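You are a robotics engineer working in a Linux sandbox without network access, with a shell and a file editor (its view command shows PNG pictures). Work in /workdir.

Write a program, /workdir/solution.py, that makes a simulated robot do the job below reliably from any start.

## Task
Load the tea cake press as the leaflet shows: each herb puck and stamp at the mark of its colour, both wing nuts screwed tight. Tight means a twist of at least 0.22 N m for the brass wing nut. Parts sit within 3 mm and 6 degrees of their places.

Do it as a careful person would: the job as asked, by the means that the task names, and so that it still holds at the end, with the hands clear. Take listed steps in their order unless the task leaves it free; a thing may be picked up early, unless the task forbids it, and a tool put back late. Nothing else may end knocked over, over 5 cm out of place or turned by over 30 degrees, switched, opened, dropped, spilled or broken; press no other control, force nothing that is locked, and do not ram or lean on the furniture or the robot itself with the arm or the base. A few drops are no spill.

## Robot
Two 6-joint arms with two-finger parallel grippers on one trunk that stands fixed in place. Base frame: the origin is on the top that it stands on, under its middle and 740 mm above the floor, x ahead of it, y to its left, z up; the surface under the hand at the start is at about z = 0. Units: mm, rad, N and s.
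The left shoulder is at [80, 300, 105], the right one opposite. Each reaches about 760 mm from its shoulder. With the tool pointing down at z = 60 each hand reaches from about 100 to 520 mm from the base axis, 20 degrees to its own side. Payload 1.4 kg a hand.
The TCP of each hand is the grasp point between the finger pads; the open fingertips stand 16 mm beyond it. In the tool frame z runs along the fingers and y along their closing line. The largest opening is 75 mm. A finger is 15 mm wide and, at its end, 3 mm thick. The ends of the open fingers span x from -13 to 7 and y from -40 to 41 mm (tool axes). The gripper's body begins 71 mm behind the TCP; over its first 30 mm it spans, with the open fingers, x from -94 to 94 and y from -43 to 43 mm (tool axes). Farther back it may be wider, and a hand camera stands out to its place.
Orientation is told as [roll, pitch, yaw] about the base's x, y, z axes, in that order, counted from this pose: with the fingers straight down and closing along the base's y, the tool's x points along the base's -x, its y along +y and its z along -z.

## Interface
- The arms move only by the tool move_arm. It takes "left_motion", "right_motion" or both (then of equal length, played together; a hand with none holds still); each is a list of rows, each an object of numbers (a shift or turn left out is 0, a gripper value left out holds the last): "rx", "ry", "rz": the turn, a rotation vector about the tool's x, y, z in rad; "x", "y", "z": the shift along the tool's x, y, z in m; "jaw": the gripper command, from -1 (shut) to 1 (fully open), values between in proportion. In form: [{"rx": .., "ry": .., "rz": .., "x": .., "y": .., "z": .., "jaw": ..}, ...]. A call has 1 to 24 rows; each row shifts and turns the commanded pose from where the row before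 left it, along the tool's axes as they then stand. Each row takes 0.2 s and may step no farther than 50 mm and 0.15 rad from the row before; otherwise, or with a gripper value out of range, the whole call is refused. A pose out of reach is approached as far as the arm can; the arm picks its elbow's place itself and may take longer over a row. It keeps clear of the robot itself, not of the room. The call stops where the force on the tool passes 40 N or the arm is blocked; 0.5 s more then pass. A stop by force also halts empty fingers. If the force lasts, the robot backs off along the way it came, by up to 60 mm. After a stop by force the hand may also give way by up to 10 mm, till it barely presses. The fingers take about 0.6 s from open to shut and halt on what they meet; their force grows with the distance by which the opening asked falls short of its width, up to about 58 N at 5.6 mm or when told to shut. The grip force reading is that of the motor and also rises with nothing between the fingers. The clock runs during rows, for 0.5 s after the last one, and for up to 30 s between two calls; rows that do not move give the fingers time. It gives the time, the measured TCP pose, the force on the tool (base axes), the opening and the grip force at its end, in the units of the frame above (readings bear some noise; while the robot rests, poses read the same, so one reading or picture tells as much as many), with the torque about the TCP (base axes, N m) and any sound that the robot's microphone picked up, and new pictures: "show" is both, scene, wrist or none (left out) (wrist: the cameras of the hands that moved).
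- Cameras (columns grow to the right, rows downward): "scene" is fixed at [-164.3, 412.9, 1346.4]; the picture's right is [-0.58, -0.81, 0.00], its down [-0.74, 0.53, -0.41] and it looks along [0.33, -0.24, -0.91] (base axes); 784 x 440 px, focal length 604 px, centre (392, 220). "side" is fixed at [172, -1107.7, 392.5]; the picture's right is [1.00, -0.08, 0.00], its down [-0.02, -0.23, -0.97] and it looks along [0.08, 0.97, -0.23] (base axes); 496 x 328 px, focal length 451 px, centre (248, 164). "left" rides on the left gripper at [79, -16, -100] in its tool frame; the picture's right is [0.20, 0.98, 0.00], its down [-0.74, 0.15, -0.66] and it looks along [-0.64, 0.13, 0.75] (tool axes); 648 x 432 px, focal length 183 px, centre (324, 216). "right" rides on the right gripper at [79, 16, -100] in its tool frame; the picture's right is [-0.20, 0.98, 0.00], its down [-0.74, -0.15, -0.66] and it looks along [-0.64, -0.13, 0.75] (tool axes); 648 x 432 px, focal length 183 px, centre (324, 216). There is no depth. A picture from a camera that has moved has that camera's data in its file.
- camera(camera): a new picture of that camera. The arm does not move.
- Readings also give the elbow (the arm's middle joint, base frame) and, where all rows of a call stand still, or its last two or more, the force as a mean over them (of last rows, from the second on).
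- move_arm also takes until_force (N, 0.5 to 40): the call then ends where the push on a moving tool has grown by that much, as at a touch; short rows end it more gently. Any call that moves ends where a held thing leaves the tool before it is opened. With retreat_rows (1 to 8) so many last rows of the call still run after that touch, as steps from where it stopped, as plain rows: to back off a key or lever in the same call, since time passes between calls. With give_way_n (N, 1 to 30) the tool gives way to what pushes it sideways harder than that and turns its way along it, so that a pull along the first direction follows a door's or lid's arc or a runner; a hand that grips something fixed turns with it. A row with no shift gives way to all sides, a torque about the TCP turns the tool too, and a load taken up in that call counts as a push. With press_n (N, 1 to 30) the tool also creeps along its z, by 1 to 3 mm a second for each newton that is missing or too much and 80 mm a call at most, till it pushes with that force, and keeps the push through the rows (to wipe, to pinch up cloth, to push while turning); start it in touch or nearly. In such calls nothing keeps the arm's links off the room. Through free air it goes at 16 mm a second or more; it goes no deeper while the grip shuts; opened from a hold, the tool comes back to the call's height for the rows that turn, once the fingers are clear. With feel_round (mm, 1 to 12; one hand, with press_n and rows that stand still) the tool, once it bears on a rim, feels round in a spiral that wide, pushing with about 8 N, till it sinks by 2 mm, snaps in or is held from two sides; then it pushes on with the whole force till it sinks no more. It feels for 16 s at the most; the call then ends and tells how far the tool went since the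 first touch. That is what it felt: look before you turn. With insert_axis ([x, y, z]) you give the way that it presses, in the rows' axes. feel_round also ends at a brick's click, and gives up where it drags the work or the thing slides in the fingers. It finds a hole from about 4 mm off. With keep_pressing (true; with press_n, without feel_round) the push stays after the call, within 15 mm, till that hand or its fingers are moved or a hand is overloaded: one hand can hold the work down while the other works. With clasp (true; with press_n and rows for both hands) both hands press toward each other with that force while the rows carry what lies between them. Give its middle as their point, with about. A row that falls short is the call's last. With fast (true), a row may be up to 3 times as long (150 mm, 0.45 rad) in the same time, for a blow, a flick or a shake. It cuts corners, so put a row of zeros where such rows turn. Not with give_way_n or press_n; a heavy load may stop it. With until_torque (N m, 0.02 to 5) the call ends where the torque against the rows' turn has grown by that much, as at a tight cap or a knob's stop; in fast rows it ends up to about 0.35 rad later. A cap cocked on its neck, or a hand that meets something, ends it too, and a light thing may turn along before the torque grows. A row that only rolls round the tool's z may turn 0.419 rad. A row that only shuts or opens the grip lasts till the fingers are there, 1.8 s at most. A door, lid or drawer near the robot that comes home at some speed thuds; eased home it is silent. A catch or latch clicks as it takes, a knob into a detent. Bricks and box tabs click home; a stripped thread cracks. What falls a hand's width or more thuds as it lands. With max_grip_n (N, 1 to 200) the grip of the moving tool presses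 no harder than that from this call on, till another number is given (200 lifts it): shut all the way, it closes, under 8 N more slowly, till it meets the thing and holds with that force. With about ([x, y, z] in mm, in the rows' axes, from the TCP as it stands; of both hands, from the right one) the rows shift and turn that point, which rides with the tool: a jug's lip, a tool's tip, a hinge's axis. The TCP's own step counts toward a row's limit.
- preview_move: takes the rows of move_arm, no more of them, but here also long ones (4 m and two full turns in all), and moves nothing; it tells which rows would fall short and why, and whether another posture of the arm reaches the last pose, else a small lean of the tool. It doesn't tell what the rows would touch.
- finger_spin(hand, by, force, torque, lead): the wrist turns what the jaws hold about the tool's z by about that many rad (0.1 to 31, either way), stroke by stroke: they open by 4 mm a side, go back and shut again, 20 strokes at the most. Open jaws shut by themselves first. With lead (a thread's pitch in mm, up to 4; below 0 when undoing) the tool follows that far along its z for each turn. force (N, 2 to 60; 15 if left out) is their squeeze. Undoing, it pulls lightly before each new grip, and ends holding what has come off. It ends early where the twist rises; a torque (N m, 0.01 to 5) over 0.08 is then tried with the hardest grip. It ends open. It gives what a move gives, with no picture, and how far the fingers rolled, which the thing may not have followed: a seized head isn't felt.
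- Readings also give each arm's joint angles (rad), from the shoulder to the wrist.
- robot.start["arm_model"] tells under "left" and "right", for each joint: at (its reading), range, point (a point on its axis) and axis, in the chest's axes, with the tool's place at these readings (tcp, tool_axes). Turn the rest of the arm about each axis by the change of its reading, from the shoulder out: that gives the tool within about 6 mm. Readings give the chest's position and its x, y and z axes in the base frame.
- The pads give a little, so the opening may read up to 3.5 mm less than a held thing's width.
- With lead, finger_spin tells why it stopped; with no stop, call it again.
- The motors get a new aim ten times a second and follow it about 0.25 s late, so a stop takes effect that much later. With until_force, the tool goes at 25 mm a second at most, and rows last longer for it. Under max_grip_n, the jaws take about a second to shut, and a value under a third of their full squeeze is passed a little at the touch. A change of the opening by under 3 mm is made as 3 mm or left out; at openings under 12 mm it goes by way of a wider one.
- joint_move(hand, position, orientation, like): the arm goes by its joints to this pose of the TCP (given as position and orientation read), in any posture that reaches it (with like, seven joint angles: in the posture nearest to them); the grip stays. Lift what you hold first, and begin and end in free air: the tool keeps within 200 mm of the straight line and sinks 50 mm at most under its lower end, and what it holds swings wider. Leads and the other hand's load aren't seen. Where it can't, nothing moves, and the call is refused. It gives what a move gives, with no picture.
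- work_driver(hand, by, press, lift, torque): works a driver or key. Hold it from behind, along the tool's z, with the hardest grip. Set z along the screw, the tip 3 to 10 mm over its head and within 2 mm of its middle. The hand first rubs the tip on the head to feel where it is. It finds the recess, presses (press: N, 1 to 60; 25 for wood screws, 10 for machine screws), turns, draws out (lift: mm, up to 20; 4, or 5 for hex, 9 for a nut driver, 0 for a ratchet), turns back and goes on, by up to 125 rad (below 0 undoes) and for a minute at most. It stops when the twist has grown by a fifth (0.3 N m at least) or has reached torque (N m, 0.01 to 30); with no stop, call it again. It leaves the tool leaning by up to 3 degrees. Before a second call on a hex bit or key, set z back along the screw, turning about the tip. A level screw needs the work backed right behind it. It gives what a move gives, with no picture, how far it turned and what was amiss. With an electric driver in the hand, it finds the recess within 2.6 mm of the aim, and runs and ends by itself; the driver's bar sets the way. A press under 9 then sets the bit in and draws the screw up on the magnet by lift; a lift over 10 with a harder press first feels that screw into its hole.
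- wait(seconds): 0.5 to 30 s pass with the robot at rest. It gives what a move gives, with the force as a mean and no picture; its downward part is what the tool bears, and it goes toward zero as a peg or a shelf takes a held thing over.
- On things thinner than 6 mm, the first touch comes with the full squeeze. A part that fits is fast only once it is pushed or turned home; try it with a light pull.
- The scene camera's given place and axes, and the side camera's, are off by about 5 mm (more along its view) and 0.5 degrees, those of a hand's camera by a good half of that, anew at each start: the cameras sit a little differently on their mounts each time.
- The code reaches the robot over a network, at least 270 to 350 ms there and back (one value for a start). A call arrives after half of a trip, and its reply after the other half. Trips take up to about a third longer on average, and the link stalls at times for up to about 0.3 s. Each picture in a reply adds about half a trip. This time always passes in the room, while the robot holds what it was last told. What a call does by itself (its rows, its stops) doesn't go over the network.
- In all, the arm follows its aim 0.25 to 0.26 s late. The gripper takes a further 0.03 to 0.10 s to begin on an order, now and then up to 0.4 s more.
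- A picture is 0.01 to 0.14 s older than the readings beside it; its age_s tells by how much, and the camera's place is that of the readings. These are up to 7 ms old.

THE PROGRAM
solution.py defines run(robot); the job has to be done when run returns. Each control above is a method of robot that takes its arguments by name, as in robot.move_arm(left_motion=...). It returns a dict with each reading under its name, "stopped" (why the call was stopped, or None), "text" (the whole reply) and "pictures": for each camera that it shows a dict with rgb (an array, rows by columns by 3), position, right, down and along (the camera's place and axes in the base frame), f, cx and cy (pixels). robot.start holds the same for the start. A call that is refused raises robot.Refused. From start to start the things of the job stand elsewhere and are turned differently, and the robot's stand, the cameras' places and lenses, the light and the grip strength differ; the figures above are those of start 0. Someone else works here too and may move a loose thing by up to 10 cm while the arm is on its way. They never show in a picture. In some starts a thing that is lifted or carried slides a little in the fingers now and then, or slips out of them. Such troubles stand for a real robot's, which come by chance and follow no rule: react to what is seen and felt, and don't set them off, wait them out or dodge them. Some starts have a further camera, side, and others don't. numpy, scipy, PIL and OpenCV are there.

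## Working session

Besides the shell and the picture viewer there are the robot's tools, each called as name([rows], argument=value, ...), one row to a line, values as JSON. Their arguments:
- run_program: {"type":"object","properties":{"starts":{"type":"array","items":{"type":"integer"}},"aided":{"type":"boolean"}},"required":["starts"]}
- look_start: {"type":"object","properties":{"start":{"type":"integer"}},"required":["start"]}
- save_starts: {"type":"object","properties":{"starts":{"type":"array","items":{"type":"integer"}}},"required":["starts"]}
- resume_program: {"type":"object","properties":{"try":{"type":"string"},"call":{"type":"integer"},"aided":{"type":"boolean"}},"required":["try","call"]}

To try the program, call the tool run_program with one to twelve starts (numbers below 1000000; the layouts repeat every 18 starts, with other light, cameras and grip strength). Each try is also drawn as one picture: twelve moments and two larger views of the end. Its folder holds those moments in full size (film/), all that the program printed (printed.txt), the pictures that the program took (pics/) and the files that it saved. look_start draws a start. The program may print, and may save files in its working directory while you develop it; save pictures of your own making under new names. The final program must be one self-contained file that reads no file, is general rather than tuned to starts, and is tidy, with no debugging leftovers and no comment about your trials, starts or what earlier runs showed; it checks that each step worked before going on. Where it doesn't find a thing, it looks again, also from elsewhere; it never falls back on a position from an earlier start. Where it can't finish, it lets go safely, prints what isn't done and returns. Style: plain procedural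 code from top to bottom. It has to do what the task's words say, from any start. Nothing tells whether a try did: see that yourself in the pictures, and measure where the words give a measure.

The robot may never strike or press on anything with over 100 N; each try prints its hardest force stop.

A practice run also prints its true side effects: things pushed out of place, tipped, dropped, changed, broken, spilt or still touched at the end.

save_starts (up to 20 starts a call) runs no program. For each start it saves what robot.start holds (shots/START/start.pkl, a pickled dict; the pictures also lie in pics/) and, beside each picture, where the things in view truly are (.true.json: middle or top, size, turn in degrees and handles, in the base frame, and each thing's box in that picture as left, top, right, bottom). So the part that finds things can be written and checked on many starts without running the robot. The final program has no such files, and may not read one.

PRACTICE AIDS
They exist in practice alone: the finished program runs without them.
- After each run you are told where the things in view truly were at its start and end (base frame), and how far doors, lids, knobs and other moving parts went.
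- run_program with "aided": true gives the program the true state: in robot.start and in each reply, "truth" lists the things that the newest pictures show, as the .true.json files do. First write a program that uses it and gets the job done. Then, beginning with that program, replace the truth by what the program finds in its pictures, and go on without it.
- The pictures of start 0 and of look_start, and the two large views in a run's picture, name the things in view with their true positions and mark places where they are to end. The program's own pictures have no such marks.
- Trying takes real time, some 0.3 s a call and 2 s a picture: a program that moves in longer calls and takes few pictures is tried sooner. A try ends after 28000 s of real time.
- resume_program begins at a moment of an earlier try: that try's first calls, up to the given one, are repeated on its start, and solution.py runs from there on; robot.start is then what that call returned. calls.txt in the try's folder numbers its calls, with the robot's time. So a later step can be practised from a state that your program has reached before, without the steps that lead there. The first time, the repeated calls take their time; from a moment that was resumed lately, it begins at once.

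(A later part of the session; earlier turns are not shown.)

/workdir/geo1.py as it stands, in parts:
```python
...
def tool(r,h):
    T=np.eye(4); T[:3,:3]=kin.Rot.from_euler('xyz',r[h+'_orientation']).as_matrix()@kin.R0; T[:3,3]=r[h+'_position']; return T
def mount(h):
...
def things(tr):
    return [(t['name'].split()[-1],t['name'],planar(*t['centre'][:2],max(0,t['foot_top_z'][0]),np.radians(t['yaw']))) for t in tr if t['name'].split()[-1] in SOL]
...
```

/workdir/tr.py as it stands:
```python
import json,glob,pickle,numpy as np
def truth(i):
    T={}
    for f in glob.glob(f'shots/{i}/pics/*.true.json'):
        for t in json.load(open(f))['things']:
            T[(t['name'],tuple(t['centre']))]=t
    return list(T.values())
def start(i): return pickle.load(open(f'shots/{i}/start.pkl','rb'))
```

```bash
mkdir -p /workdir/src; cd /workdir; cat > src/a_base.py <<'EOF'
"""Load the tea cake press as its leaflet shows.

Order: mould rings on the seats, pucks and then stamps into the rings at the mark of
their colour, the beam over the posts, the collars, and the wing nuts screwed tight.

The joint readings are a few degrees off, so the hand cameras do the fine work: the
known outlines of the bed, the boards and the parts are fitted to the edges in each
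picture, and a Kalman filter learns the arms' errors from these fits.

Units are mm and rad. A pose is a 4 x 4 matrix. A thing's origin is the middle of its
foot, with z up and x along its length.
"""
from types import SimpleNamespace

import cv2
import numpy as np
from numpy.linalg import inv, norm
from scipy.spatial import ConvexHull

HANDS = ("left", "right")
COLOURS = ("red", "yellow", "green")

BOARD_TOP, BED_TOP, SEAT_TOP, POST_TOP = 8.0, 20.0, 26.0, 119.0
SEATS_X, POSTS_X = (-54.0, 0.0, 54.0), (-102.0, 102.0)
HEIGHT = dict(ring=34.0, puck=16.0, stamp=38.0, beam=14.0, collar=14.0, nut=24.0)
GRIP_WIDTH = dict(ring=45.5, puck=35.0, stamp=27.5, beam=28.0, collar=22.0, nut=21.0)
TIP = 16.0
FULL_GAP = 75.0


class Stuck(Exception):
    """A step could not be done."""


# ---------------------------------------------------------------- poses

def turn(vector):
    return cv2.Rodrigues(np.asarray(vector, float))[0]


def pose(position=(0, 0, 0), rotation=(0, 0, 0)):
    result = np.eye(4)
    result[:3, :3] = turn(rotation)
    result[:3, 3] = position
    return result


def upright(x, y, z, yaw=0.0):
    return pose((x, y, z), (0, 0, yaw))


def from_step(step):
    return pose(step[:3], step[3:])


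def to_step(matrix):
    """The shift and the rotation vector of a pose."""
    r = matrix[:3, :3]
    axis = np.array([r[2, 1] - r[1, 2], r[0, 2] - r[2, 0], r[1, 0] - r[0, 1]]) / 2
    angle = np.arctan2(norm(axis), (np.trace(r) - 1) / 2)
    return np.r_[matrix[:3, 3], axis * angle / max(norm(axis), 1e-12)]


def apply(matrix, points):
    return np.asarray(points, float) @ matrix[:3, :3].T + matrix[:3, 3]


def lifted(matrix, height):
    return pose((0, 0, height)) @ matrix


def wrap(angle):
    return (angle + np.pi) % (2 * np.pi) - np.pi


def heading(matrix):
    return np.arctan2(matrix[1, 0], matrix[0, 0])


def tilt_of(matrix):
    return np.arccos(np.clip(matrix[2, 2], -1, 1))


def apart(a, b):
    return norm(a[:2, 3] - b[:2, 3])


FINGERS_DOWN = np.diag([-1.0, 1.0, -1.0, 1.0])


# ---------------------------------------------------------------- shapes

def solid(vertices):
    """A convex body: its corners and the planes of its faces."""
    vertices = np.array(vertices, float)
    planes = np.unique(np.round(ConvexHull(vertices).equations, 4), axis=0)
    return SimpleNamespace(vertices=vertices, planes=planes)


def circle(radius, z, count, x=0.0, y=0.0):
    angles = np.arange(count) * 2 * np.pi / count
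    return np.c_[x + radius * np.cos(angles), y + radius * np.sin(angles), np.full(count, z)]


def drum(radius, low, high, bevel=0.0, x=0.0):
    levels = [(radius - bevel, low), (radius, low + bevel), (radius, high - bevel), (radius - bevel, high)]
    return solid(np.vstack([circle(r * 1.004, z, 28, x) for r, z in sorted(set(levels))]))


def oblong(half_x, half_y, z, x=0.0, y=0.0):
    return np.array([(x + i * half_x, y + j * half_y, z) for i, j in ((-1, -1), (1, -1), (1, 1), (-1, 1))])


def slab(half_x, half_y, low, high, x=0.0, y=0.0):
    return solid(np.vstack([oblong(half_x, half_y, z, x, y) for z in (low, high)]))


def wing(side):
    profile = ((9, 4), (17, 7.5), (23, 13), (24, 19), (21.5, 23.5), (16.5, 23), (9, 13.5))
    return solid([(side * x, y, z) for x, z in profile for y in (-2.2, 2.2)])


def along(corners, spacing):
    """Evenly spaced points round a closed polygon, with its direction at each."""
    sides = np.roll(corners, -1, axis=0) - corners
    lengths = norm(sides, axis=1) + 1e-9
    ends = np.cumsum(lengths)
    count = max(int(ends[-1] / spacing), 6)
    travelled = (np.arange(count) + 0.5) * ends[-1] / count
    side = np.searchsorted(ends, travelled)
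    directions = sides[side] / lengths[side, None]
    return corners[side] + (travelled - ends[side] + lengths[side])[:, None] * directions, directions


def field(half_x, half_y, z, spacing, x=0.0, y=0.0):
    xs, ys = (np.linspace(-h, h, int(2 * h / spacing) + 2) for h in (half_x, half_y))
    return np.array([(x + i, y + j, z) for i in xs for j in ys])


def shape(solids, lines, paint, top, spacing):
    """solids give the silhouette and lines the further edges. paint lists (colour, points);
    the colour None is the part's own. top is the height at which it is searched for."""
    rims = [along(body.vertices[np.sort(cv2.convexHull(np.float32(body.vertices[:, :2]), returnPoints=False)[:, 0])], 8)[0]
            for body in solids]
    hull = np.vstack([np.c_[rim[:, :2], np.full(len(rim), z)] for body, rim in zip(solids, rims)
                      for z in np.linspace(body.vertices[:, 2].min(), body.vertices[:, 2].max(),
                                           2 + int(np.ptp(body.vertices[:, 2]) / 15))])
    return SimpleNamespace(solids=solids, lines=lines, paint=paint, top=top, spacing=spacing, hull=hull)


def mark_points(seat):
    return field(16, 5, BED_TOP, 5, SEATS_X[seat], -36)


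SHAPES = dict(
    board=shape([slab(133.3, 98.4, 4, 11.2)], [],
                [("grey", along(oblong(122, 88, 11), 10)[0]), ("warm", along(oblong(143, 108, 11), 10)[0])], 11, 8),
    bed=shape([slab(119.8, 47.9, 5, 18.8)] + [drum(4.92, BED_TOP, 118.3, x=x) for x in POSTS_X],
              [oblong(20.07, 8.07, BED_TOP, x, -36) for x in SEATS_X] + [circle(16.88, 25.65, 40, x) for x in SEATS_X],
              [("dark", np.vstack([field(105, 6, BED_TOP, 12, 0, 34), field(8, 8, BED_TOP, 8, -98, -32),
                                   field(8, 8, BED_TOP, 8, 98, -32)])),
               ("coloured", np.vstack([mark_points(seat) for seat in range(3)]))], BED_TOP, 5.5),
    ring=shape([drum(22.7, 0, 33.7, 0.5)], [circle(19.75, 33.3, 40), circle(18.55, 0, 40)],
               [("grey", circle(21, 34, 24))], 33.5, 3.5),
    puck=shape([drum(17.45, 0, 16, 1.0)], [], [(None, np.vstack([circle(13, 16, 16), circle(7, 16, 8)]))], 15.5, 3),
    stamp=shape([drum(18.0, 0, 13, 0.2), drum(13.6, 12, 38, 1.3)], [circle(18.0, 12.9, 40)],
                [(None, np.vstack([circle(9, 38, 12), circle(13.7, 27, 16)])), ("yellow", circle(16.3, 13.1, 20))], 37.5, 3),
    beam=shape([slab(117.3, 13.6, 0.5, 13.7)], [circle(5.5, 14, 24, x) for x in POSTS_X] + [oblong(117, 13.2, 14)],
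               [("grey", field(90, 8, 14, 12))], 14, 3.5),
    collar=shape([drum(11.0, 0, 14, 0.1)], [circle(6.4, 14, 24)], [("dark", circle(8.8, 14, 16))], 14, 2),
    nut=shape([drum(10.45, 0, 13.9), wing(-1), wing(1)], [circle(5.27, 13.9, 24), circle(10.45, 13.9, 32)],
              [("yellow", circle(8, 14, 16))], 14, 2))


def gripper_solids(gap):
    """The two fingers and the body of a hand, in the tool's frame."""
    finger = ((6.5, 0, 16), (6.5, 3, 16), (-5, 0, 16), (-5, 3, 16), (7, 0, -70), (7, 26, -70), (7, 25, -55),
              (-74, 0, -70), (-74, 26, -70), (-60, 25, -55))
    return ([solid([(x, side * (gap / 2 + y), z) for x, y, z in finger]) for side in (-1, 1)]
            + [slab(52, max(48, gap / 2 + 26), -102, -62, -43), slab(45, 42, -210, -102, -45)])


def fingertip_edges(gap):
    """The silhouette of both fingertips as the hand's own camera sees it."""
    chain = np.array([(7, 5.6, -2), (6.5, 2.9, 15.75), (6.5, 0, 15.75), (-4.8, 0, 15.75), (-21.7, 0, -4)])
    points, directions = [], []
    for side in (-1, 1):
        corners = (chain + (0, gap / 2, 0)) * (1, side, 1)
        for a, b, count in zip(corners, corners[1:], (8, 2, 5, 8)):
            points += [a + (b - a) * (i + 1) / (count + 1) for i in range(count)]
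            directions += [(b - a) / norm(b - a)] * count
    return np.array(points), np.array(directions), np.zeros(len(points), bool)


def hidden(points, eye, body, grow):
    """Which points the convex body, grown by a margin, hides from the eye."""
    here = points @ body.planes[:, :3].T + body.planes[:, 3] - grow
    there = body.planes[:, :3] @ eye + body.planes[:, 3] - grow
    crossing = here / np.where(np.abs(here - there) < 1e-9, 1e-9, here - there)
    enters = np.where((here > 0) & (there <= 0), crossing, 0).max(axis=1)
    leaves = np.where((here <= 0) & (there > 0), crossing, 1).min(axis=1)
    return (enters < leaves) & ~((here > 0) & (there > 0)).any(axis=1)


def self_hidden(kind, points, eye):
    if kind == "ring":
        share = (HEIGHT["ring"] - points[:, 2]) / max(eye[2], 40)
        through_bore = norm(points[:, :2] + share[:, None] * (eye[:2] - points[:, :2]), axis=1) < 17
        return (points[:, 2] < 30) & (norm(points[:, :2], axis=1) < 20) & ~through_bore
    return np.any([hidden(points, eye, body, -0.5) for body in SHAPES[kind].solids], axis=0)


def outline(kind, eye):
    """The edges of a thing that show from an eye: points, directions, and which border on the table."""
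    model = SHAPES[kind]
    pieces = []
    for body in model.solids:
        rays = body.vertices - eye
        ahead = rays.mean(axis=0) / norm(rays.mean(axis=0))
        if kind in ("bed", "board", "beam") and np.ptp(body.vertices[:, 0]) > 100:
            ahead = np.array([0.0, 0.0, -1.0])
        right = np.cross(ahead, (0.6, 0.8, 0) if abs(ahead[2]) > 0.5 else (0, 0, 1))
        flat = np.c_[rays @ right, rays @ np.cross(ahead, right)] / np.maximum(rays @ ahead, 1)[:, None]
        order = cv2.convexHull(np.float32(1000 * flat), returnPoints=False)[:, 0]
        pieces.append(along(body.vertices[order], model.spacing))
    pieces += [along(line, min(model.spacing, np.ptp(line[:, 0]) / 4)) for line in model.lines]
    points, directions = (np.vstack(part) for part in zip(*pieces))
    on_table = np.arange(len(points)) < (len(pieces[0][0]) if kind in ("bed", "board") else 0)
    keep = ~self_hidden(kind, points, eye)
    return points[keep], directions[keep], on_table[keep]
EOF
cat > src/b_vision.py <<'EOF'


# ---------------------------------------------------------------- pictures

def ramp(value, zero, one):
    return np.clip((value - zero) / (one - zero), 0, 1)


def make_view(picture, camera=None):
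    """A white-balanced picture with its camera; blocks lists (pose, solids, owner) of what may hide things."""
    rgb = picture["rgb"].astype(np.float32)
    brightest = rgb.max(axis=2)
    greys = rgb[(brightest - rgb.min(axis=2) < 0.22 * brightest) & (brightest > 70) & (brightest < 245)]
    if len(greys) > 500:
        rgb *= np.float32(140 / np.percentile(greys.mean(axis=1), 70)
                          / np.median(greys / greys.mean(axis=1, keepdims=True), axis=0))
    if camera is None:
        camera = pose(picture["position"])
        camera[:3, :3] = np.array([picture["right"], picture["down"], picture["along"]]).T
    return SimpleNamespace(rgb=cv2.GaussianBlur(rgb, (0, 0), 0.7), camera=camera, blocks=[], f=picture["f"],
                           light=cv2.GaussianBlur((rgb / 128) ** 2.2, (0, 0), 0.5),
                           centre=np.array([picture["cx"], picture["cy"]]) - 0.5)


def colour_match(rgb, colour):
    """How well pixels show a colour, from 0 to 1."""
    red, green, blue = np.moveaxis(rgb + 3, -1, 0)
    if colour == "red":
        return ramp(red / green, 1.5, 1.9)
    if colour == "green":
        return ramp(green / red, 1.08, 1.3) * ramp(green / blue, 1.08, 1.25)
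    if colour == "yellow":
        return ramp(blue / green, 0.64, 0.48) * ramp(red / green, 1.7, 1.45) * ramp(red / green, 0.95, 1.05)
    if colour == "coloured":
        return np.max([colour_match(rgb, one) for one in COLOURS], axis=0)
    if colour == "warm":
        return ramp(red / blue, 1.25, 1.55)
    plain = ramp(red / blue, 1.5, 1.2) * ramp(green / blue, 1.35, 1.15)
    return plain * (ramp(green, 125, 95) if colour == "dark" else ramp(green, 45, 75))


def project(view, points):
    """Pixels of points given in the camera's frame."""
    return points[..., :2] / np.maximum(points[..., 2:], 1) * view.f + view.centre


def sample(image, pixels, method=cv2.INTER_LINEAR):
    pixels = np.float32(pixels if pixels.ndim == 3 else pixels[None])
    return cv2.remap(image, pixels[..., 0], pixels[..., 1], method, borderMode=cv2.BORDER_REPLICATE)


def in_frame(view, points):
    pixels = project(view, points)
    size = np.array(view.rgb.shape[1::-1])
    return (points[..., 2] > 15) & (pixels > 3).all(axis=-1) & (pixels < size - 4).all(axis=-1)


def in_sight(view, points, owner):
    """Which points (camera frame) are in the picture and not behind something else."""
    clear = in_frame(view, points)
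    world = apply(view.camera, points)
    for place, solids, thing in view.blocks:
        if thing is None or thing is not owner:
            back = inv(place)
            for body in solids:
                clear[clear] = ~hidden(apply(back, world[clear]), apply(back, view.camera[:3, 3]), body, 1.5)
    return clear


def edge_normals(view, points, directions):
    pixels = project(view, points)
    tangents = project(view, points + 0.1 * directions) - pixels
    tangents /= norm(tangents, axis=-1, keepdims=True) + 1e-9
    return pixels, tangents, tangents[..., ::-1] * (-1, 1)


def nearest_edges(view, pixels, tangents, normals, on_table, reach):
    """For each pixel the offset along its normal to the likeliest edge, and that edge's strength."""
    steps = np.arange(-reach - 1, reach + 1.01, 0.25)
    line = pixels[:, None] + steps[None, :, None] * normals[:, None]
    profile = sum(sample(view.light, line + k * tangents[:, None], cv2.INTER_CUBIC) for k in (-1, 0, 1)) / 3
    change, steps = profile[:, 4:] - profile[:, :-4], steps[2:-2]
    slope = np.where(on_table[:, None], np.maximum(change[..., 0] - change[..., 2], 0), norm(change, axis=2))
    strength = slope / np.sqrt(np.abs(profile[:, 2:-2]).mean(axis=2) + 0.03)
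    peak = np.zeros(slope.shape, bool)
    peak[:, 1:-1] = (slope[:, 1:-1] >= slope[:, 2:]) & (slope[:, 1:-1] >= slope[:, :-2])
    rating = peak * np.sqrt(strength) * np.exp(-0.5 * (steps / reach) ** 2)
    best, rows = np.clip(rating.argmax(axis=1), 1, len(steps) - 2), np.arange(len(pixels))
    before, at, after = (slope[rows, best + k] for k in (-1, 0, 1))
    fine = np.clip(0.5 * (before - after) / np.minimum(before - 2 * at + after, -1e-9), -1, 1)
    return steps[best] + 0.25 * fine, (peak * strength)[rows, best]


def edge_slopes(view, place, points, normals):
    """How far each point moves along its normal in the picture for a small step of the thing."""
    seen = apply(place, points)
    depth = np.maximum(seen[:, 2:], 1)
    pull = np.c_[normals, -(normals * seen[:, :2]).sum(axis=1) / depth[:, 0]] * view.f / depth @ place[:3, :3]
    return np.c_[pull, np.cross(points, pull)]


def fit_edges(view, edges, guess, spread, owner=None, start=None, reach=None):
    """Fit a pose in the camera's frame to the picture's edges.

    edges(eye) gives the outline; spread is the covariance of the guess in the thing's own frame.
    The result holds the pose, the step from the guess, the information that the edges gave,
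    the share of the visible outline that lies on an edge, and the visible share.
    """
    prior = inv(spread)
    step = np.zeros(6) if start is None else to_step(inv(guess) @ start)
    result = SimpleNamespace(pose=guess, step=step, information=np.zeros((6, 6)), support=0.0, visible=0.0)
    last_rounds = 2
    while last_rounds:
        place = guess @ from_step(step)
        points, directions, on_table = edges(inv(place)[:3, 3])
        clear = in_sight(view, apply(place, points), owner)
        if clear.sum() < 8:
            return result
        points, directions, on_table = points[clear], directions[clear], on_table[clear]
        pixels, tangents, normals = edge_normals(view, apply(place, points), directions @ place[:3, :3].T)
        if reach is None:
            slopes = edge_slopes(view, place, points, normals)
            reach = np.clip(2.5 * np.sqrt(np.percentile((slopes @ spread * slopes).sum(axis=1), 70)), 2.5, 24)
        offsets, strength = nearest_edges(view, pixels, tangents, normals, on_table, reach)
        targets = pixels + offsets[:, None] * normals
        trust = ramp(strength, 0.04, 0.16)
        for _ in range(4):
            place = guess @ from_step(step)
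            misses = ((project(view, apply(place, points)) - targets) * normals).sum(axis=1)
            slopes = edge_slopes(view, place, points, normals)
            weights = trust * np.where(on_table & (reach > 5), 4, 1) / (1 + (3.5 * misses / reach) ** 2) ** 2 / 0.4 ** 2
            information = slopes.T @ (weights[:, None] * slopes)
            step = step - np.linalg.solve(information + prior, slopes.T @ (weights * misses) + prior @ step)
        last_rounds -= reach <= 1.5
        reach = max(1.5, 0.62 * reach)
    return SimpleNamespace(pose=guess @ from_step(step), step=step, information=information, visible=clear.mean(),
                           support=np.mean(trust * np.exp(-0.5 * (misses / 0.6) ** 2)))


def paint_match(view, kind, colour, place, owner):
    """How well the surfaces of a thing at this pose (camera frame) have their colours."""
    matches = []
    for name, points in SHAPES[kind].paint:
        points = points[~self_hidden(kind, points, inv(place)[:3, 3])]
        seen = apply(place, points)
        seen = seen[in_sight(view, seen, owner)]
        if len(seen) >= 3:
            matches.append(colour_match(sample(view.rgb, project(view, seen))[0], name or colour).mean())
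    return min(matches, default=0.0)


def best_start(view, kind, guess, steps, owner):
    """Of the steps from a guessed pose, the one whose outline lies best on the picture's edges."""
    points, directions, _ = outline(kind, inv(guess)[:3, 3])
    clear = in_sight(view, apply(guess, points), owner)
    if clear.sum() < 8:
        return guess
    places = np.array([guess @ from_step(step) for step in steps])
    turns = places[:, :3, :3].transpose(0, 2, 1)
    pixels, _, normals = edge_normals(view, points[clear] @ turns + places[:, None, :3, 3], directions[clear] @ turns)
    slope = norm(sample(view.rgb, pixels + 0.8 * normals) - sample(view.rgb, pixels - 0.8 * normals), axis=2)
    return places[np.argmax((slope / (slope + 20)).mean(axis=1))]


def fit_thing(view, kind, colour, guess, spread, owner=None, steps=None):
    """Fit a thing near a guessed pose in the base frame; spread gives six standard deviations."""
    guess = inv(view.camera) @ guess
    start = None if steps is None else best_start(view, kind, guess, steps, owner)
    fit = fit_edges(view, lambda eye: outline(kind, eye), guess, np.diag(np.square(spread)), owner, start,
                    None if steps is None else 2.5)
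    fit.paint = paint_match(view, kind, colour, fit.pose, owner)
    fit.quality = fit.support * ramp(fit.paint, 0.1, 0.6) * ramp(fit.visible, 0.15, 0.4)
    fit.place = view.camera @ fit.pose
    return fit


def shifts(reach, spacing, yaws=(0.0,)):
    offsets = np.arange(-reach, reach + 0.01, spacing)
    return np.array([(x, y, 0, 0, 0, yaw) for x in offsets for y in offsets for yaw in yaws])


# ---------------------------------------------------------------- searching a picture

TABLE_AREA = ((0.0, 560.0), (-480.0, 720.0))


def candidates(view, kind, colour, floor, count):
    """The likeliest upright poses of a thing, by matching its top against the picture seen from above."""
    model = SHAPES[kind]
    cell = 3.0 if kind in ("bed", "board") else 1.5
    xs, ys = (np.arange(low, high, cell) for low, high in TABLE_AREA)
    ground = np.dstack(np.meshgrid(xs, ys, [floor + model.top], indexing="ij"))
    seen = apply(inv(view.camera), ground)
    valid = np.float32(in_frame(view, seen) & (norm(seen, axis=2) < 3.3 * view.f))
    plan = cv2.GaussianBlur(sample(view.rgb, project(view, seen)), (0, 0), 0.7)
    dx, dy = np.gradient(plan, axis=(0, 1))
    energy = (dx * dx + dy * dy).sum(axis=2) + 30
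    edge_maps = [valid * (dx * dx - dy * dy).sum(axis=2) / energy, valid * (2 * dx * dy).sum(axis=2) / energy]
    paint = [(valid * colour_match(plan, name or colour), points[np.abs(points[:, 2] - model.top) < 4])
             for name, points in model.paint]
    points, directions, _ = outline(kind, np.array([0, 0, 5000.0]))
    level = np.abs(points[:, 2] - model.top) < (10 if kind in ("bed", "board") else 3)
    points, angles = points[level], np.arctan2(directions[level, 1], directions[level, 0])
    half = int(norm(points[:, :2], axis=1).max() / cell) + 6

    def correlate(image, at, weights):
        kernel = np.zeros((2 * half + 1,) * 2, np.float32)
        np.add.at(kernel, tuple(np.int32(np.round(at[:, :2] / cell) + half).T), weights / len(at))
        return cv2.filter2D(image, -1, kernel, borderType=cv2.BORDER_CONSTANT)

    yaws = dict(bed=np.arange(0, 360, 4), board=np.arange(0, 180, 3), beam=np.arange(0, 180, 1.5)).get(kind, [0])
    best, best_yaw = np.zeros(valid.shape), np.zeros(valid.shape)
    for yaw in np.radians(yaws):
        spin = upright(0, 0, 0, yaw)
        score = -sum(correlate(image, apply(spin, points), wave(2 * (angles + yaw)))
                     for image, wave in zip(edge_maps, (np.cos, np.sin)))
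        for image, at in paint:
            if len(at):
                score = np.maximum(score, 0) * (0.05 + correlate(image, apply(spin, at), 1.0))
        best_yaw[score > best] = yaw
        best = np.maximum(best, score)
    found = []
    while len(found) < count and best.max() > 0.02:
        i, j = np.unravel_index(best.argmax(), best.shape)
        found.append(upright(xs[i], ys[j], floor, best_yaw[i, j]))
        best[np.hypot(*np.meshgrid(xs - xs[i], ys - ys[j], indexing="ij")) < 15] = 0
    return found
EOF
cat > build.sh <<'EOF'
#!/bin/bash
cd /workdir; cat src/[a-z]_*.py > sol.py
EOF
chmod +x build.sh; ./build.sh
cat > t_det.py <<'EOF'
import sys,time,pickle
from sol import *
import tr
COL=dict(hawthorn='red',chrysanthemum='yellow',mint='green',red='red',yellow='yellow',green='green')
def tt(t):
    k=t['name'].split()[-1]
    return k,COL.get(t['name'].split()[0]) if k in('puck','stamp') else None,upright(*t['centre'][:2],max(0,t['foot_top_z'][0]),np.radians(t['yaw']))
if __name__=='__main__':
  for i in range(18):
    s=tr.start(i); v=make_view(s['pictures']['scene']); T=[tt(t) for t in tr.truth(i)]; o=f'{i}'; t0=time.time()
    for kind in ('bed','board'):
        for c in candidates(v,kind,None,0,3):
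            f=fit_thing(v,kind,None,c,[8,8,8,.01,.01,.06])
            d=min([apart(f.place,t[2]) for t in T if t[0]==kind],default=99)
            o+=f' | {kind} d{d:.0f} s{f.support:.2f} p{f.paint:.2f}'
    print(o,'%.1f'%(time.time()-t0))
EOF
python3 t_det.py
```

```text
0 | bed d6 s0.45 p0.97 | bed d53 s0.35 p0.64 | bed d6 s0.45 p0.97 | board d16 s0.06 p0.68 | board d601 s0.07 p0.43 | board d31 s0.11 p0.58 2.7
1 | bed d15 s0.53 p0.89 | bed d66 s0.31 p0.54 | bed d42 s0.28 p0.55 | board d547 s0.06 p0.40 | board d16 s0.03 p0.21 | board d539 s0.08 p0.35 2.3
2 | bed d3 s0.38 p0.53 | bed d50 s0.27 p0.53 | bed d3 s0.38 p0.53 | board d625 s0.06 p0.54 | board d617 s0.06 p0.54 | board d2 s0.01 p0.46 2.0
3 | bed d12 s0.56 p1.00 | bed d11 s0.56 p1.00 | bed d42 s0.28 p0.55 | board d580 s0.02 p0.58 | board d7 s0.00 p0.49 | board d567 s0.04 p0.78 2.0
4 | bed d14 s0.54 p1.00 | bed d48 s0.28 p0.61 | bed d27 s0.31 p0.85 | board d675 s0.07 p0.55 | board d678 s0.08 p0.57 | board d627 s0.04 p0.56 2.2
5 | bed d5 s0.50 p0.95 | bed d60 s0.27 p0.57 | bed d50 s0.28 p0.56 | board d607 s0.09 p0.23 | board d568 s0.03 p0.57 | board d26 s0.07 p0.10 2.2
6 | bed d4 s0.55 p0.96 | bed d5 s0.55 p0.96 | bed d52 s0.33 p0.61 | board d548 s0.17 p0.36 | board d538 s0.10 p0.34 | board d47 s0.09 p0.67 2.1
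7 | bed d9 s0.53 p0.96 | bed d8 s0.53 p0.97 | bed d48 s0.29 p0.58 | board d543 s0.08 p0.46 | board d12 s0.02 p0.66 | board d524 s0.04 p0.68 1.9
8 | bed d8 s0.55 p0.99 | bed d15 s0.22 p0.49 | bed d58 s0.21 p0.59 | board d33 s0.04 p0.31 | board d606 s0.02 p0.35 | board d31 s0.05 p0.56 2.0
9 | bed d5 s0.53 p0.91 | bed d60 s0.31 p0.59 | bed d5 s0.53 p0.91 | board d570 s0.04 p0.56 | board d556 s0.11 p0.51 | board d610 s0.06 p0.51 2.1
10 | bed d9 s0.49 p0.94 | bed d18 s0.24 p0.37 | bed d66 s0.16 p0.19 | board d566 s0.04 p0.80 | board d551 s0.05 p0.57 | board d602 s0.06 p0.69 2.2
11 | bed d4 s0.54 p1.00 | bed d60 s0.16 p0.52 | bed d4 s0.54 p1.00 | board d99 s0.04 p0.61 | board d99 s0.04 p0.60 | board d99 s0.05 p0.46 2.1
12 | bed d9 s0.46 p0.61 | bed d61 s0.31 p0.61 | bed d15 s0.21 p0.09 | board d593 s0.05 p0.47 | board d17 s0.04 p0.33 | board d555 s0.01 p0.53 1.9
13 | bed d4 s0.52 p0.99 | bed d4 s0.52 p0.99 | bed d55 s0.29 p0.57 | board d614 s0.06 p0.56 | board d8 s0.02 p0.62 | board d565 s0.05 p0.50 2.0
14 | bed d13 s0.54 p0.99 | bed d18 s0.15 p0.30 | bed d69 s0.32 p0.57 | board d600 s0.05 p0.54 | board d562 s0.11 p0.54 | board d562 s0.12 p0.54 1.9
15 | bed d3 s0.58 p0.99 | bed d52 s0.31 p0.58 | bed d58 s0.27 p0.60 | board d551 s0.03 p0.70 | board d538 s0.05 p0.39 | board d604 s0.02 p0.66 1.9
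16 | bed d8 s0.50 p0.72 | bed d54 s0.28 p0.46 | bed d8 s0.50 p0.72 | board d99 s0.06 p0.85 | board d99 s0.05 p0.42 | board d99 s0.06 p0.85 1.9
17 | bed d7 s0.57 p0.87 | bed d61 s0.31 p0.53 | bed d47 s0.27 p0.56 | board d25 s0.07 p0.52 | board d648 s0.02 p0.45 | board d26 s0.07 p0.55 1.9
```

```bash
cd /workdir; ls; ls src runs; cat build.sh; cat src/a_base.py
```

```text
__pycache__
bed0.py
bed1.py
build.sh
cal1.py
fing.py
fit0.py
geo1.py
geo2.py
geo3.py
geo4.py
io_.py
kin.py
mont.py
pics
runs
shots
sol.py
solution.py
src
start0
t_det.py
tr.py
v
runs:
002_start0
003_start15
003_start4
004_start11
004_start14
004_start7

src:
a_base.py
b_vision.py
#!/bin/bash
cd /workdir; cat src/[a-z]_*.py > sol.py
"""Load the tea cake press as its leaflet shows.

Order: mould rings on the seats, pucks and then stamps into the rings at the mark of
their colour, the beam over the posts, the collars, and the wing nuts screwed tight.

The joint readings are a few degrees off, so the hand cameras do the fine work: the
known outlines of the bed, the boards and the parts are fitted to the edges in each
picture, and a Kalman filter learns the arms' errors from these fits.

Units are mm and rad. A pose is a 4 x 4 matrix. A thing's origin is the middle of its
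foot, with z up and x along its length.
"""
from types import SimpleNamespace

import cv2
import numpy as np
from numpy.linalg import inv, norm
from scipy.spatial import ConvexHull

HANDS = ("left", "right")
COLOURS = ("red", "yellow", "green")

BOARD_TOP, BED_TOP, SEAT_TOP, POST_TOP = 8.0, 20.0, 26.0, 119.0
SEATS_X, POSTS_X = (-54.0, 0.0, 54.0), (-102.0, 102.0)
HEIGHT = dict(ring=34.0, puck=16.0, stamp=38.0, beam=14.0, collar=14.0, nut=24.0)
GRIP_WIDTH = dict(ring=45.5, puck=35.0, stamp=27.5, beam=28.0, collar=22.0, nut=21.0)
TIP = 16.0
FULL_GAP = 75.0


class Stuck(Exception):
    """A step could not be done."""


# ---------------------------------------------------------------- poses

def turn(vector):
    return cv2.Rodrigues(np.asarray(vector, float))[0]


def pose(position=(0, 0, 0), rotation=(0, 0, 0)):
    result = np.eye(4)
    result[:3, :3] = turn(rotation)
    result[:3, 3] = position
    return result


def upright(x, y, z, yaw=0.0):
    return pose((x, y, z), (0, 0, yaw))


def from_step(step):
    return pose(step[:3], step[3:])


def to_step(matrix):
    """The shift and the rotation vector of a pose."""
    r = matrix[:3, :3]
    axis = np.array([r[2, 1] - r[1, 2], r[0, 2] - r[2, 0], r[1, 0] - r[0, 1]]) / 2
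    angle = np.arctan2(norm(axis), (np.trace(r) - 1) / 2)
    return np.r_[matrix[:3, 3], axis * angle / max(norm(axis), 1e-12)]


def apply(matrix, points):
    return np.asarray(points, float) @ matrix[:3, :3].T + matrix[:3, 3]


def lifted(matrix, height):
    return pose((0, 0, height)) @ matrix


def wrap(angle):
    return (angle + np.pi) % (2 * np.pi) - np.pi


def heading(matrix):
    return np.arctan2(matrix[1, 0], matrix[0, 0])


def tilt_of(matrix):
    return np.arccos(np.clip(matrix[2, 2], -1, 1))


def apart(a, b):
    return norm(a[:2, 3] - b[:2, 3])


FINGERS_DOWN = np.diag([-1.0, 1.0, -1.0, 1.0])


# ---------------------------------------------------------------- shapes

def solid(vertices):
    """A convex body: its corners and the planes of its faces."""
    vertices = np.array(vertices, float)
    planes = np.unique(np.round(ConvexHull(vertices).equations, 4), axis=0)
    return SimpleNamespace(vertices=vertices, planes=planes)


def circle(radius, z, count, x=0.0, y=0.0):
    angles = np.arange(count) * 2 * np.pi / count
    return np.c_[x + radius * np.cos(angles), y + radius * np.sin(angles), np.full(count, z)]


def drum(radius, low, high, bevel=0.0, x=0.0):
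    levels = [(radius - bevel, low), (radius, low + bevel), (radius, high - bevel), (radius - bevel, high)]
    return solid(np.vstack([circle(r * 1.004, z, 28, x) for r, z in sorted(set(levels))]))


def oblong(half_x, half_y, z, x=0.0, y=0.0):
    return np.array([(x + i * half_x, y + j * half_y, z) for i, j in ((-1, -1), (1, -1), (1, 1), (-1, 1))])


def slab(half_x, half_y, low, high, x=0.0, y=0.0):
    return solid(np.vstack([oblong(half_x, half_y, z, x, y) for z in (low, high)]))


def wing(side):
    profile = ((9, 4), (17, 7.5), (23, 13), (24, 19), (21.5, 23.5), (16.5, 23), (9, 13.5))
    return solid([(side * x, y, z) for x, z in profile for y in (-2.2, 2.2)])


def along(corners, spacing):
    """Evenly spaced points round a closed polygon, with its direction at each."""
    sides = np.roll(corners, -1, axis=0) - corners
    lengths = norm(sides, axis=1) + 1e-9
    ends = np.cumsum(lengths)
    count = max(int(ends[-1] / spacing), 6)
    travelled = (np.arange(count) + 0.5) * ends[-1] / count
    side = np.searchsorted(ends, travelled)
    directions = sides[side] / lengths[side, None]
    return corners[side] + (travelled - ends[side] + lengths[side])[:, None] * directions, directions


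def field(half_x, half_y, z, spacing, x=0.0, y=0.0):
    xs, ys = (np.linspace(-h, h, int(2 * h / spacing) + 2) for h in (half_x, half_y))
    return np.array([(x + i, y + j, z) for i in xs for j in ys])


def shape(solids, lines, paint, top, spacing):
    """solids give the silhouette and lines the further edges. paint lists (colour, points);
    the colour None is the part's own. top is the height at which it is searched for."""
    rims = [along(body.vertices[np.sort(cv2.convexHull(np.float32(body.vertices[:, :2]), returnPoints=False)[:, 0])], 8)[0]
            for body in solids]
    hull = np.vstack([np.c_[rim[:, :2], np.full(len(rim), z)] for body, rim in zip(solids, rims)
                      for z in np.linspace(body.vertices[:, 2].min(), body.vertices[:, 2].max(),
                                           2 + int(np.ptp(body.vertices[:, 2]) / 15))])
    return SimpleNamespace(solids=solids, lines=lines, paint=paint, top=top, spacing=spacing, hull=hull)


def mark_points(seat):
    return field(16, 5, BED_TOP, 5, SEATS_X[seat], -36)


SHAPES = dict(
    board=shape([slab(133.3, 98.4, 4, 11.2)], [],
                [("grey", along(oblong(122, 88, 11), 10)[0]), ("warm", along(oblong(143, 108, 11), 10)[0])], 11, 8),
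    bed=shape([slab(119.8, 47.9, 5, 18.8)] + [drum(4.92, BED_TOP, 118.3, x=x) for x in POSTS_X],
              [oblong(20.07, 8.07, BED_TOP, x, -36) for x in SEATS_X] + [circle(16.88, 25.65, 40, x) for x in SEATS_X],
              [("dark", np.vstack([field(105, 6, BED_TOP, 12, 0, 34), field(8, 8, BED_TOP, 8, -98, -32),
                                   field(8, 8, BED_TOP, 8, 98, -32)])),
               ("coloured", np.vstack([mark_points(seat) for seat in range(3)]))], BED_TOP, 5.5),
    ring=shape([drum(22.7, 0, 33.7, 0.5)], [circle(19.75, 33.3, 40), circle(18.55, 0, 40)],
               [("grey", circle(21, 34, 24))], 33.5, 3.5),
    puck=shape([drum(17.45, 0, 16, 1.0)], [], [(None, np.vstack([circle(13, 16, 16), circle(7, 16, 8)]))], 15.5, 3),
    stamp=shape([drum(18.0, 0, 13, 0.2), drum(13.6, 12, 38, 1.3)], [circle(18.0, 12.9, 40)],
                [(None, np.vstack([circle(9, 38, 12), circle(13.7, 27, 16)])), ("yellow", circle(16.3, 13.1, 20))], 37.5, 3),
    beam=shape([slab(117.3, 13.6, 0.5, 13.7)], [circle(5.5, 14, 24, x) for x in POSTS_X] + [oblong(117, 13.2, 14)],
               [("grey", field(90, 8, 14, 12))], 14, 3.5),
    collar=shape([drum(11.0, 0, 14, 0.1)], [circle(6.4, 14, 24)], [("dark", circle(8.8, 14, 16))], 14, 2),
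    nut=shape([drum(10.45, 0, 13.9), wing(-1), wing(1)], [circle(5.27, 13.9, 24), circle(10.45, 13.9, 32)],
              [("yellow", circle(8, 14, 16))], 14, 2))


def gripper_solids(gap):
    """The two fingers and the body of a hand, in the tool's frame."""
    finger = ((6.5, 0, 16), (6.5, 3, 16), (-5, 0, 16), (-5, 3, 16), (7, 0, -70), (7, 26, -70), (7, 25, -55),
              (-74, 0, -70), (-74, 26, -70), (-60, 25, -55))
    return ([solid([(x, side * (gap / 2 + y), z) for x, y, z in finger]) for side in (-1, 1)]
            + [slab(52, max(48, gap / 2 + 26), -102, -62, -43), slab(45, 42, -210, -102, -45)])


def fingertip_edges(gap):
    """The silhouette of both fingertips as the hand's own camera sees it."""
    chain = np.array([(7, 5.6, -2), (6.5, 2.9, 15.75), (6.5, 0, 15.75), (-4.8, 0, 15.75), (-21.7, 0, -4)])
    points, directions = [], []
    for side in (-1, 1):
        corners = (chain + (0, gap / 2, 0)) * (1, side, 1)
        for a, b, count in zip(corners, corners[1:], (8, 2, 5, 8)):
            points += [a + (b - a) * (i + 1) / (count + 1) for i in range(count)]
            directions += [(b - a) / norm(b - a)] * count
    return np.array(points), np.array(directions), np.zeros(len(points), bool)


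def hidden(points, eye, body, grow):
    """Which points the convex body, grown by a margin, hides from the eye."""
    here = points @ body.planes[:, :3].T + body.planes[:, 3] - grow
    there = body.planes[:, :3] @ eye + body.planes[:, 3] - grow
    crossing = here / np.where(np.abs(here - there) < 1e-9, 1e-9, here - there)
    enters = np.where((here > 0) & (there <= 0), crossing, 0).max(axis=1)
    leaves = np.where((here <= 0) & (there > 0), crossing, 1).min(axis=1)
    return (enters < leaves) & ~((here > 0) & (there > 0)).any(axis=1)


def self_hidden(kind, points, eye):
    if kind == "ring":
        share = (HEIGHT["ring"] - points[:, 2]) / max(eye[2], 40)
        through_bore = norm(points[:, :2] + share[:, None] * (eye[:2] - points[:, :2]), axis=1) < 17
        return (points[:, 2] < 30) & (norm(points[:, :2], axis=1) < 20) & ~through_bore
    return np.any([hidden(points, eye, body, -0.5) for body in SHAPES[kind].solids], axis=0)


def outline(kind, eye):
    """The edges of a thing that show from an eye: points, directions, and which border on the table."""
    model = SHAPES[kind]
    pieces = []
    for body in model.solids:
        rays = body.vertices - eye
        ahead = rays.mean(axis=0) / norm(rays.mean(axis=0))
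        if kind in ("bed", "board", "beam") and np.ptp(body.vertices[:, 0]) > 100:
            ahead = np.array([0.0, 0.0, -1.0])
        right = np.cross(ahead, (0.6, 0.8, 0) if abs(ahead[2]) > 0.5 else (0, 0, 1))
        flat = np.c_[rays @ right, rays @ np.cross(ahead, right)] / np.maximum(rays @ ahead, 1)[:, None]
        order = cv2.convexHull(np.float32(1000 * flat), returnPoints=False)[:, 0]
        pieces.append(along(body.vertices[order], model.spacing))
    pieces += [along(line, min(model.spacing, np.ptp(line[:, 0]) / 4)) for line in model.lines]
    points, directions = (np.vstack(part) for part in zip(*pieces))
    on_table = np.arange(len(points)) < (len(pieces[0][0]) if kind in ("bed", "board") else 0)
    keep = ~self_hidden(kind, points, eye)
    return points[keep], directions[keep], on_table[keep]
```

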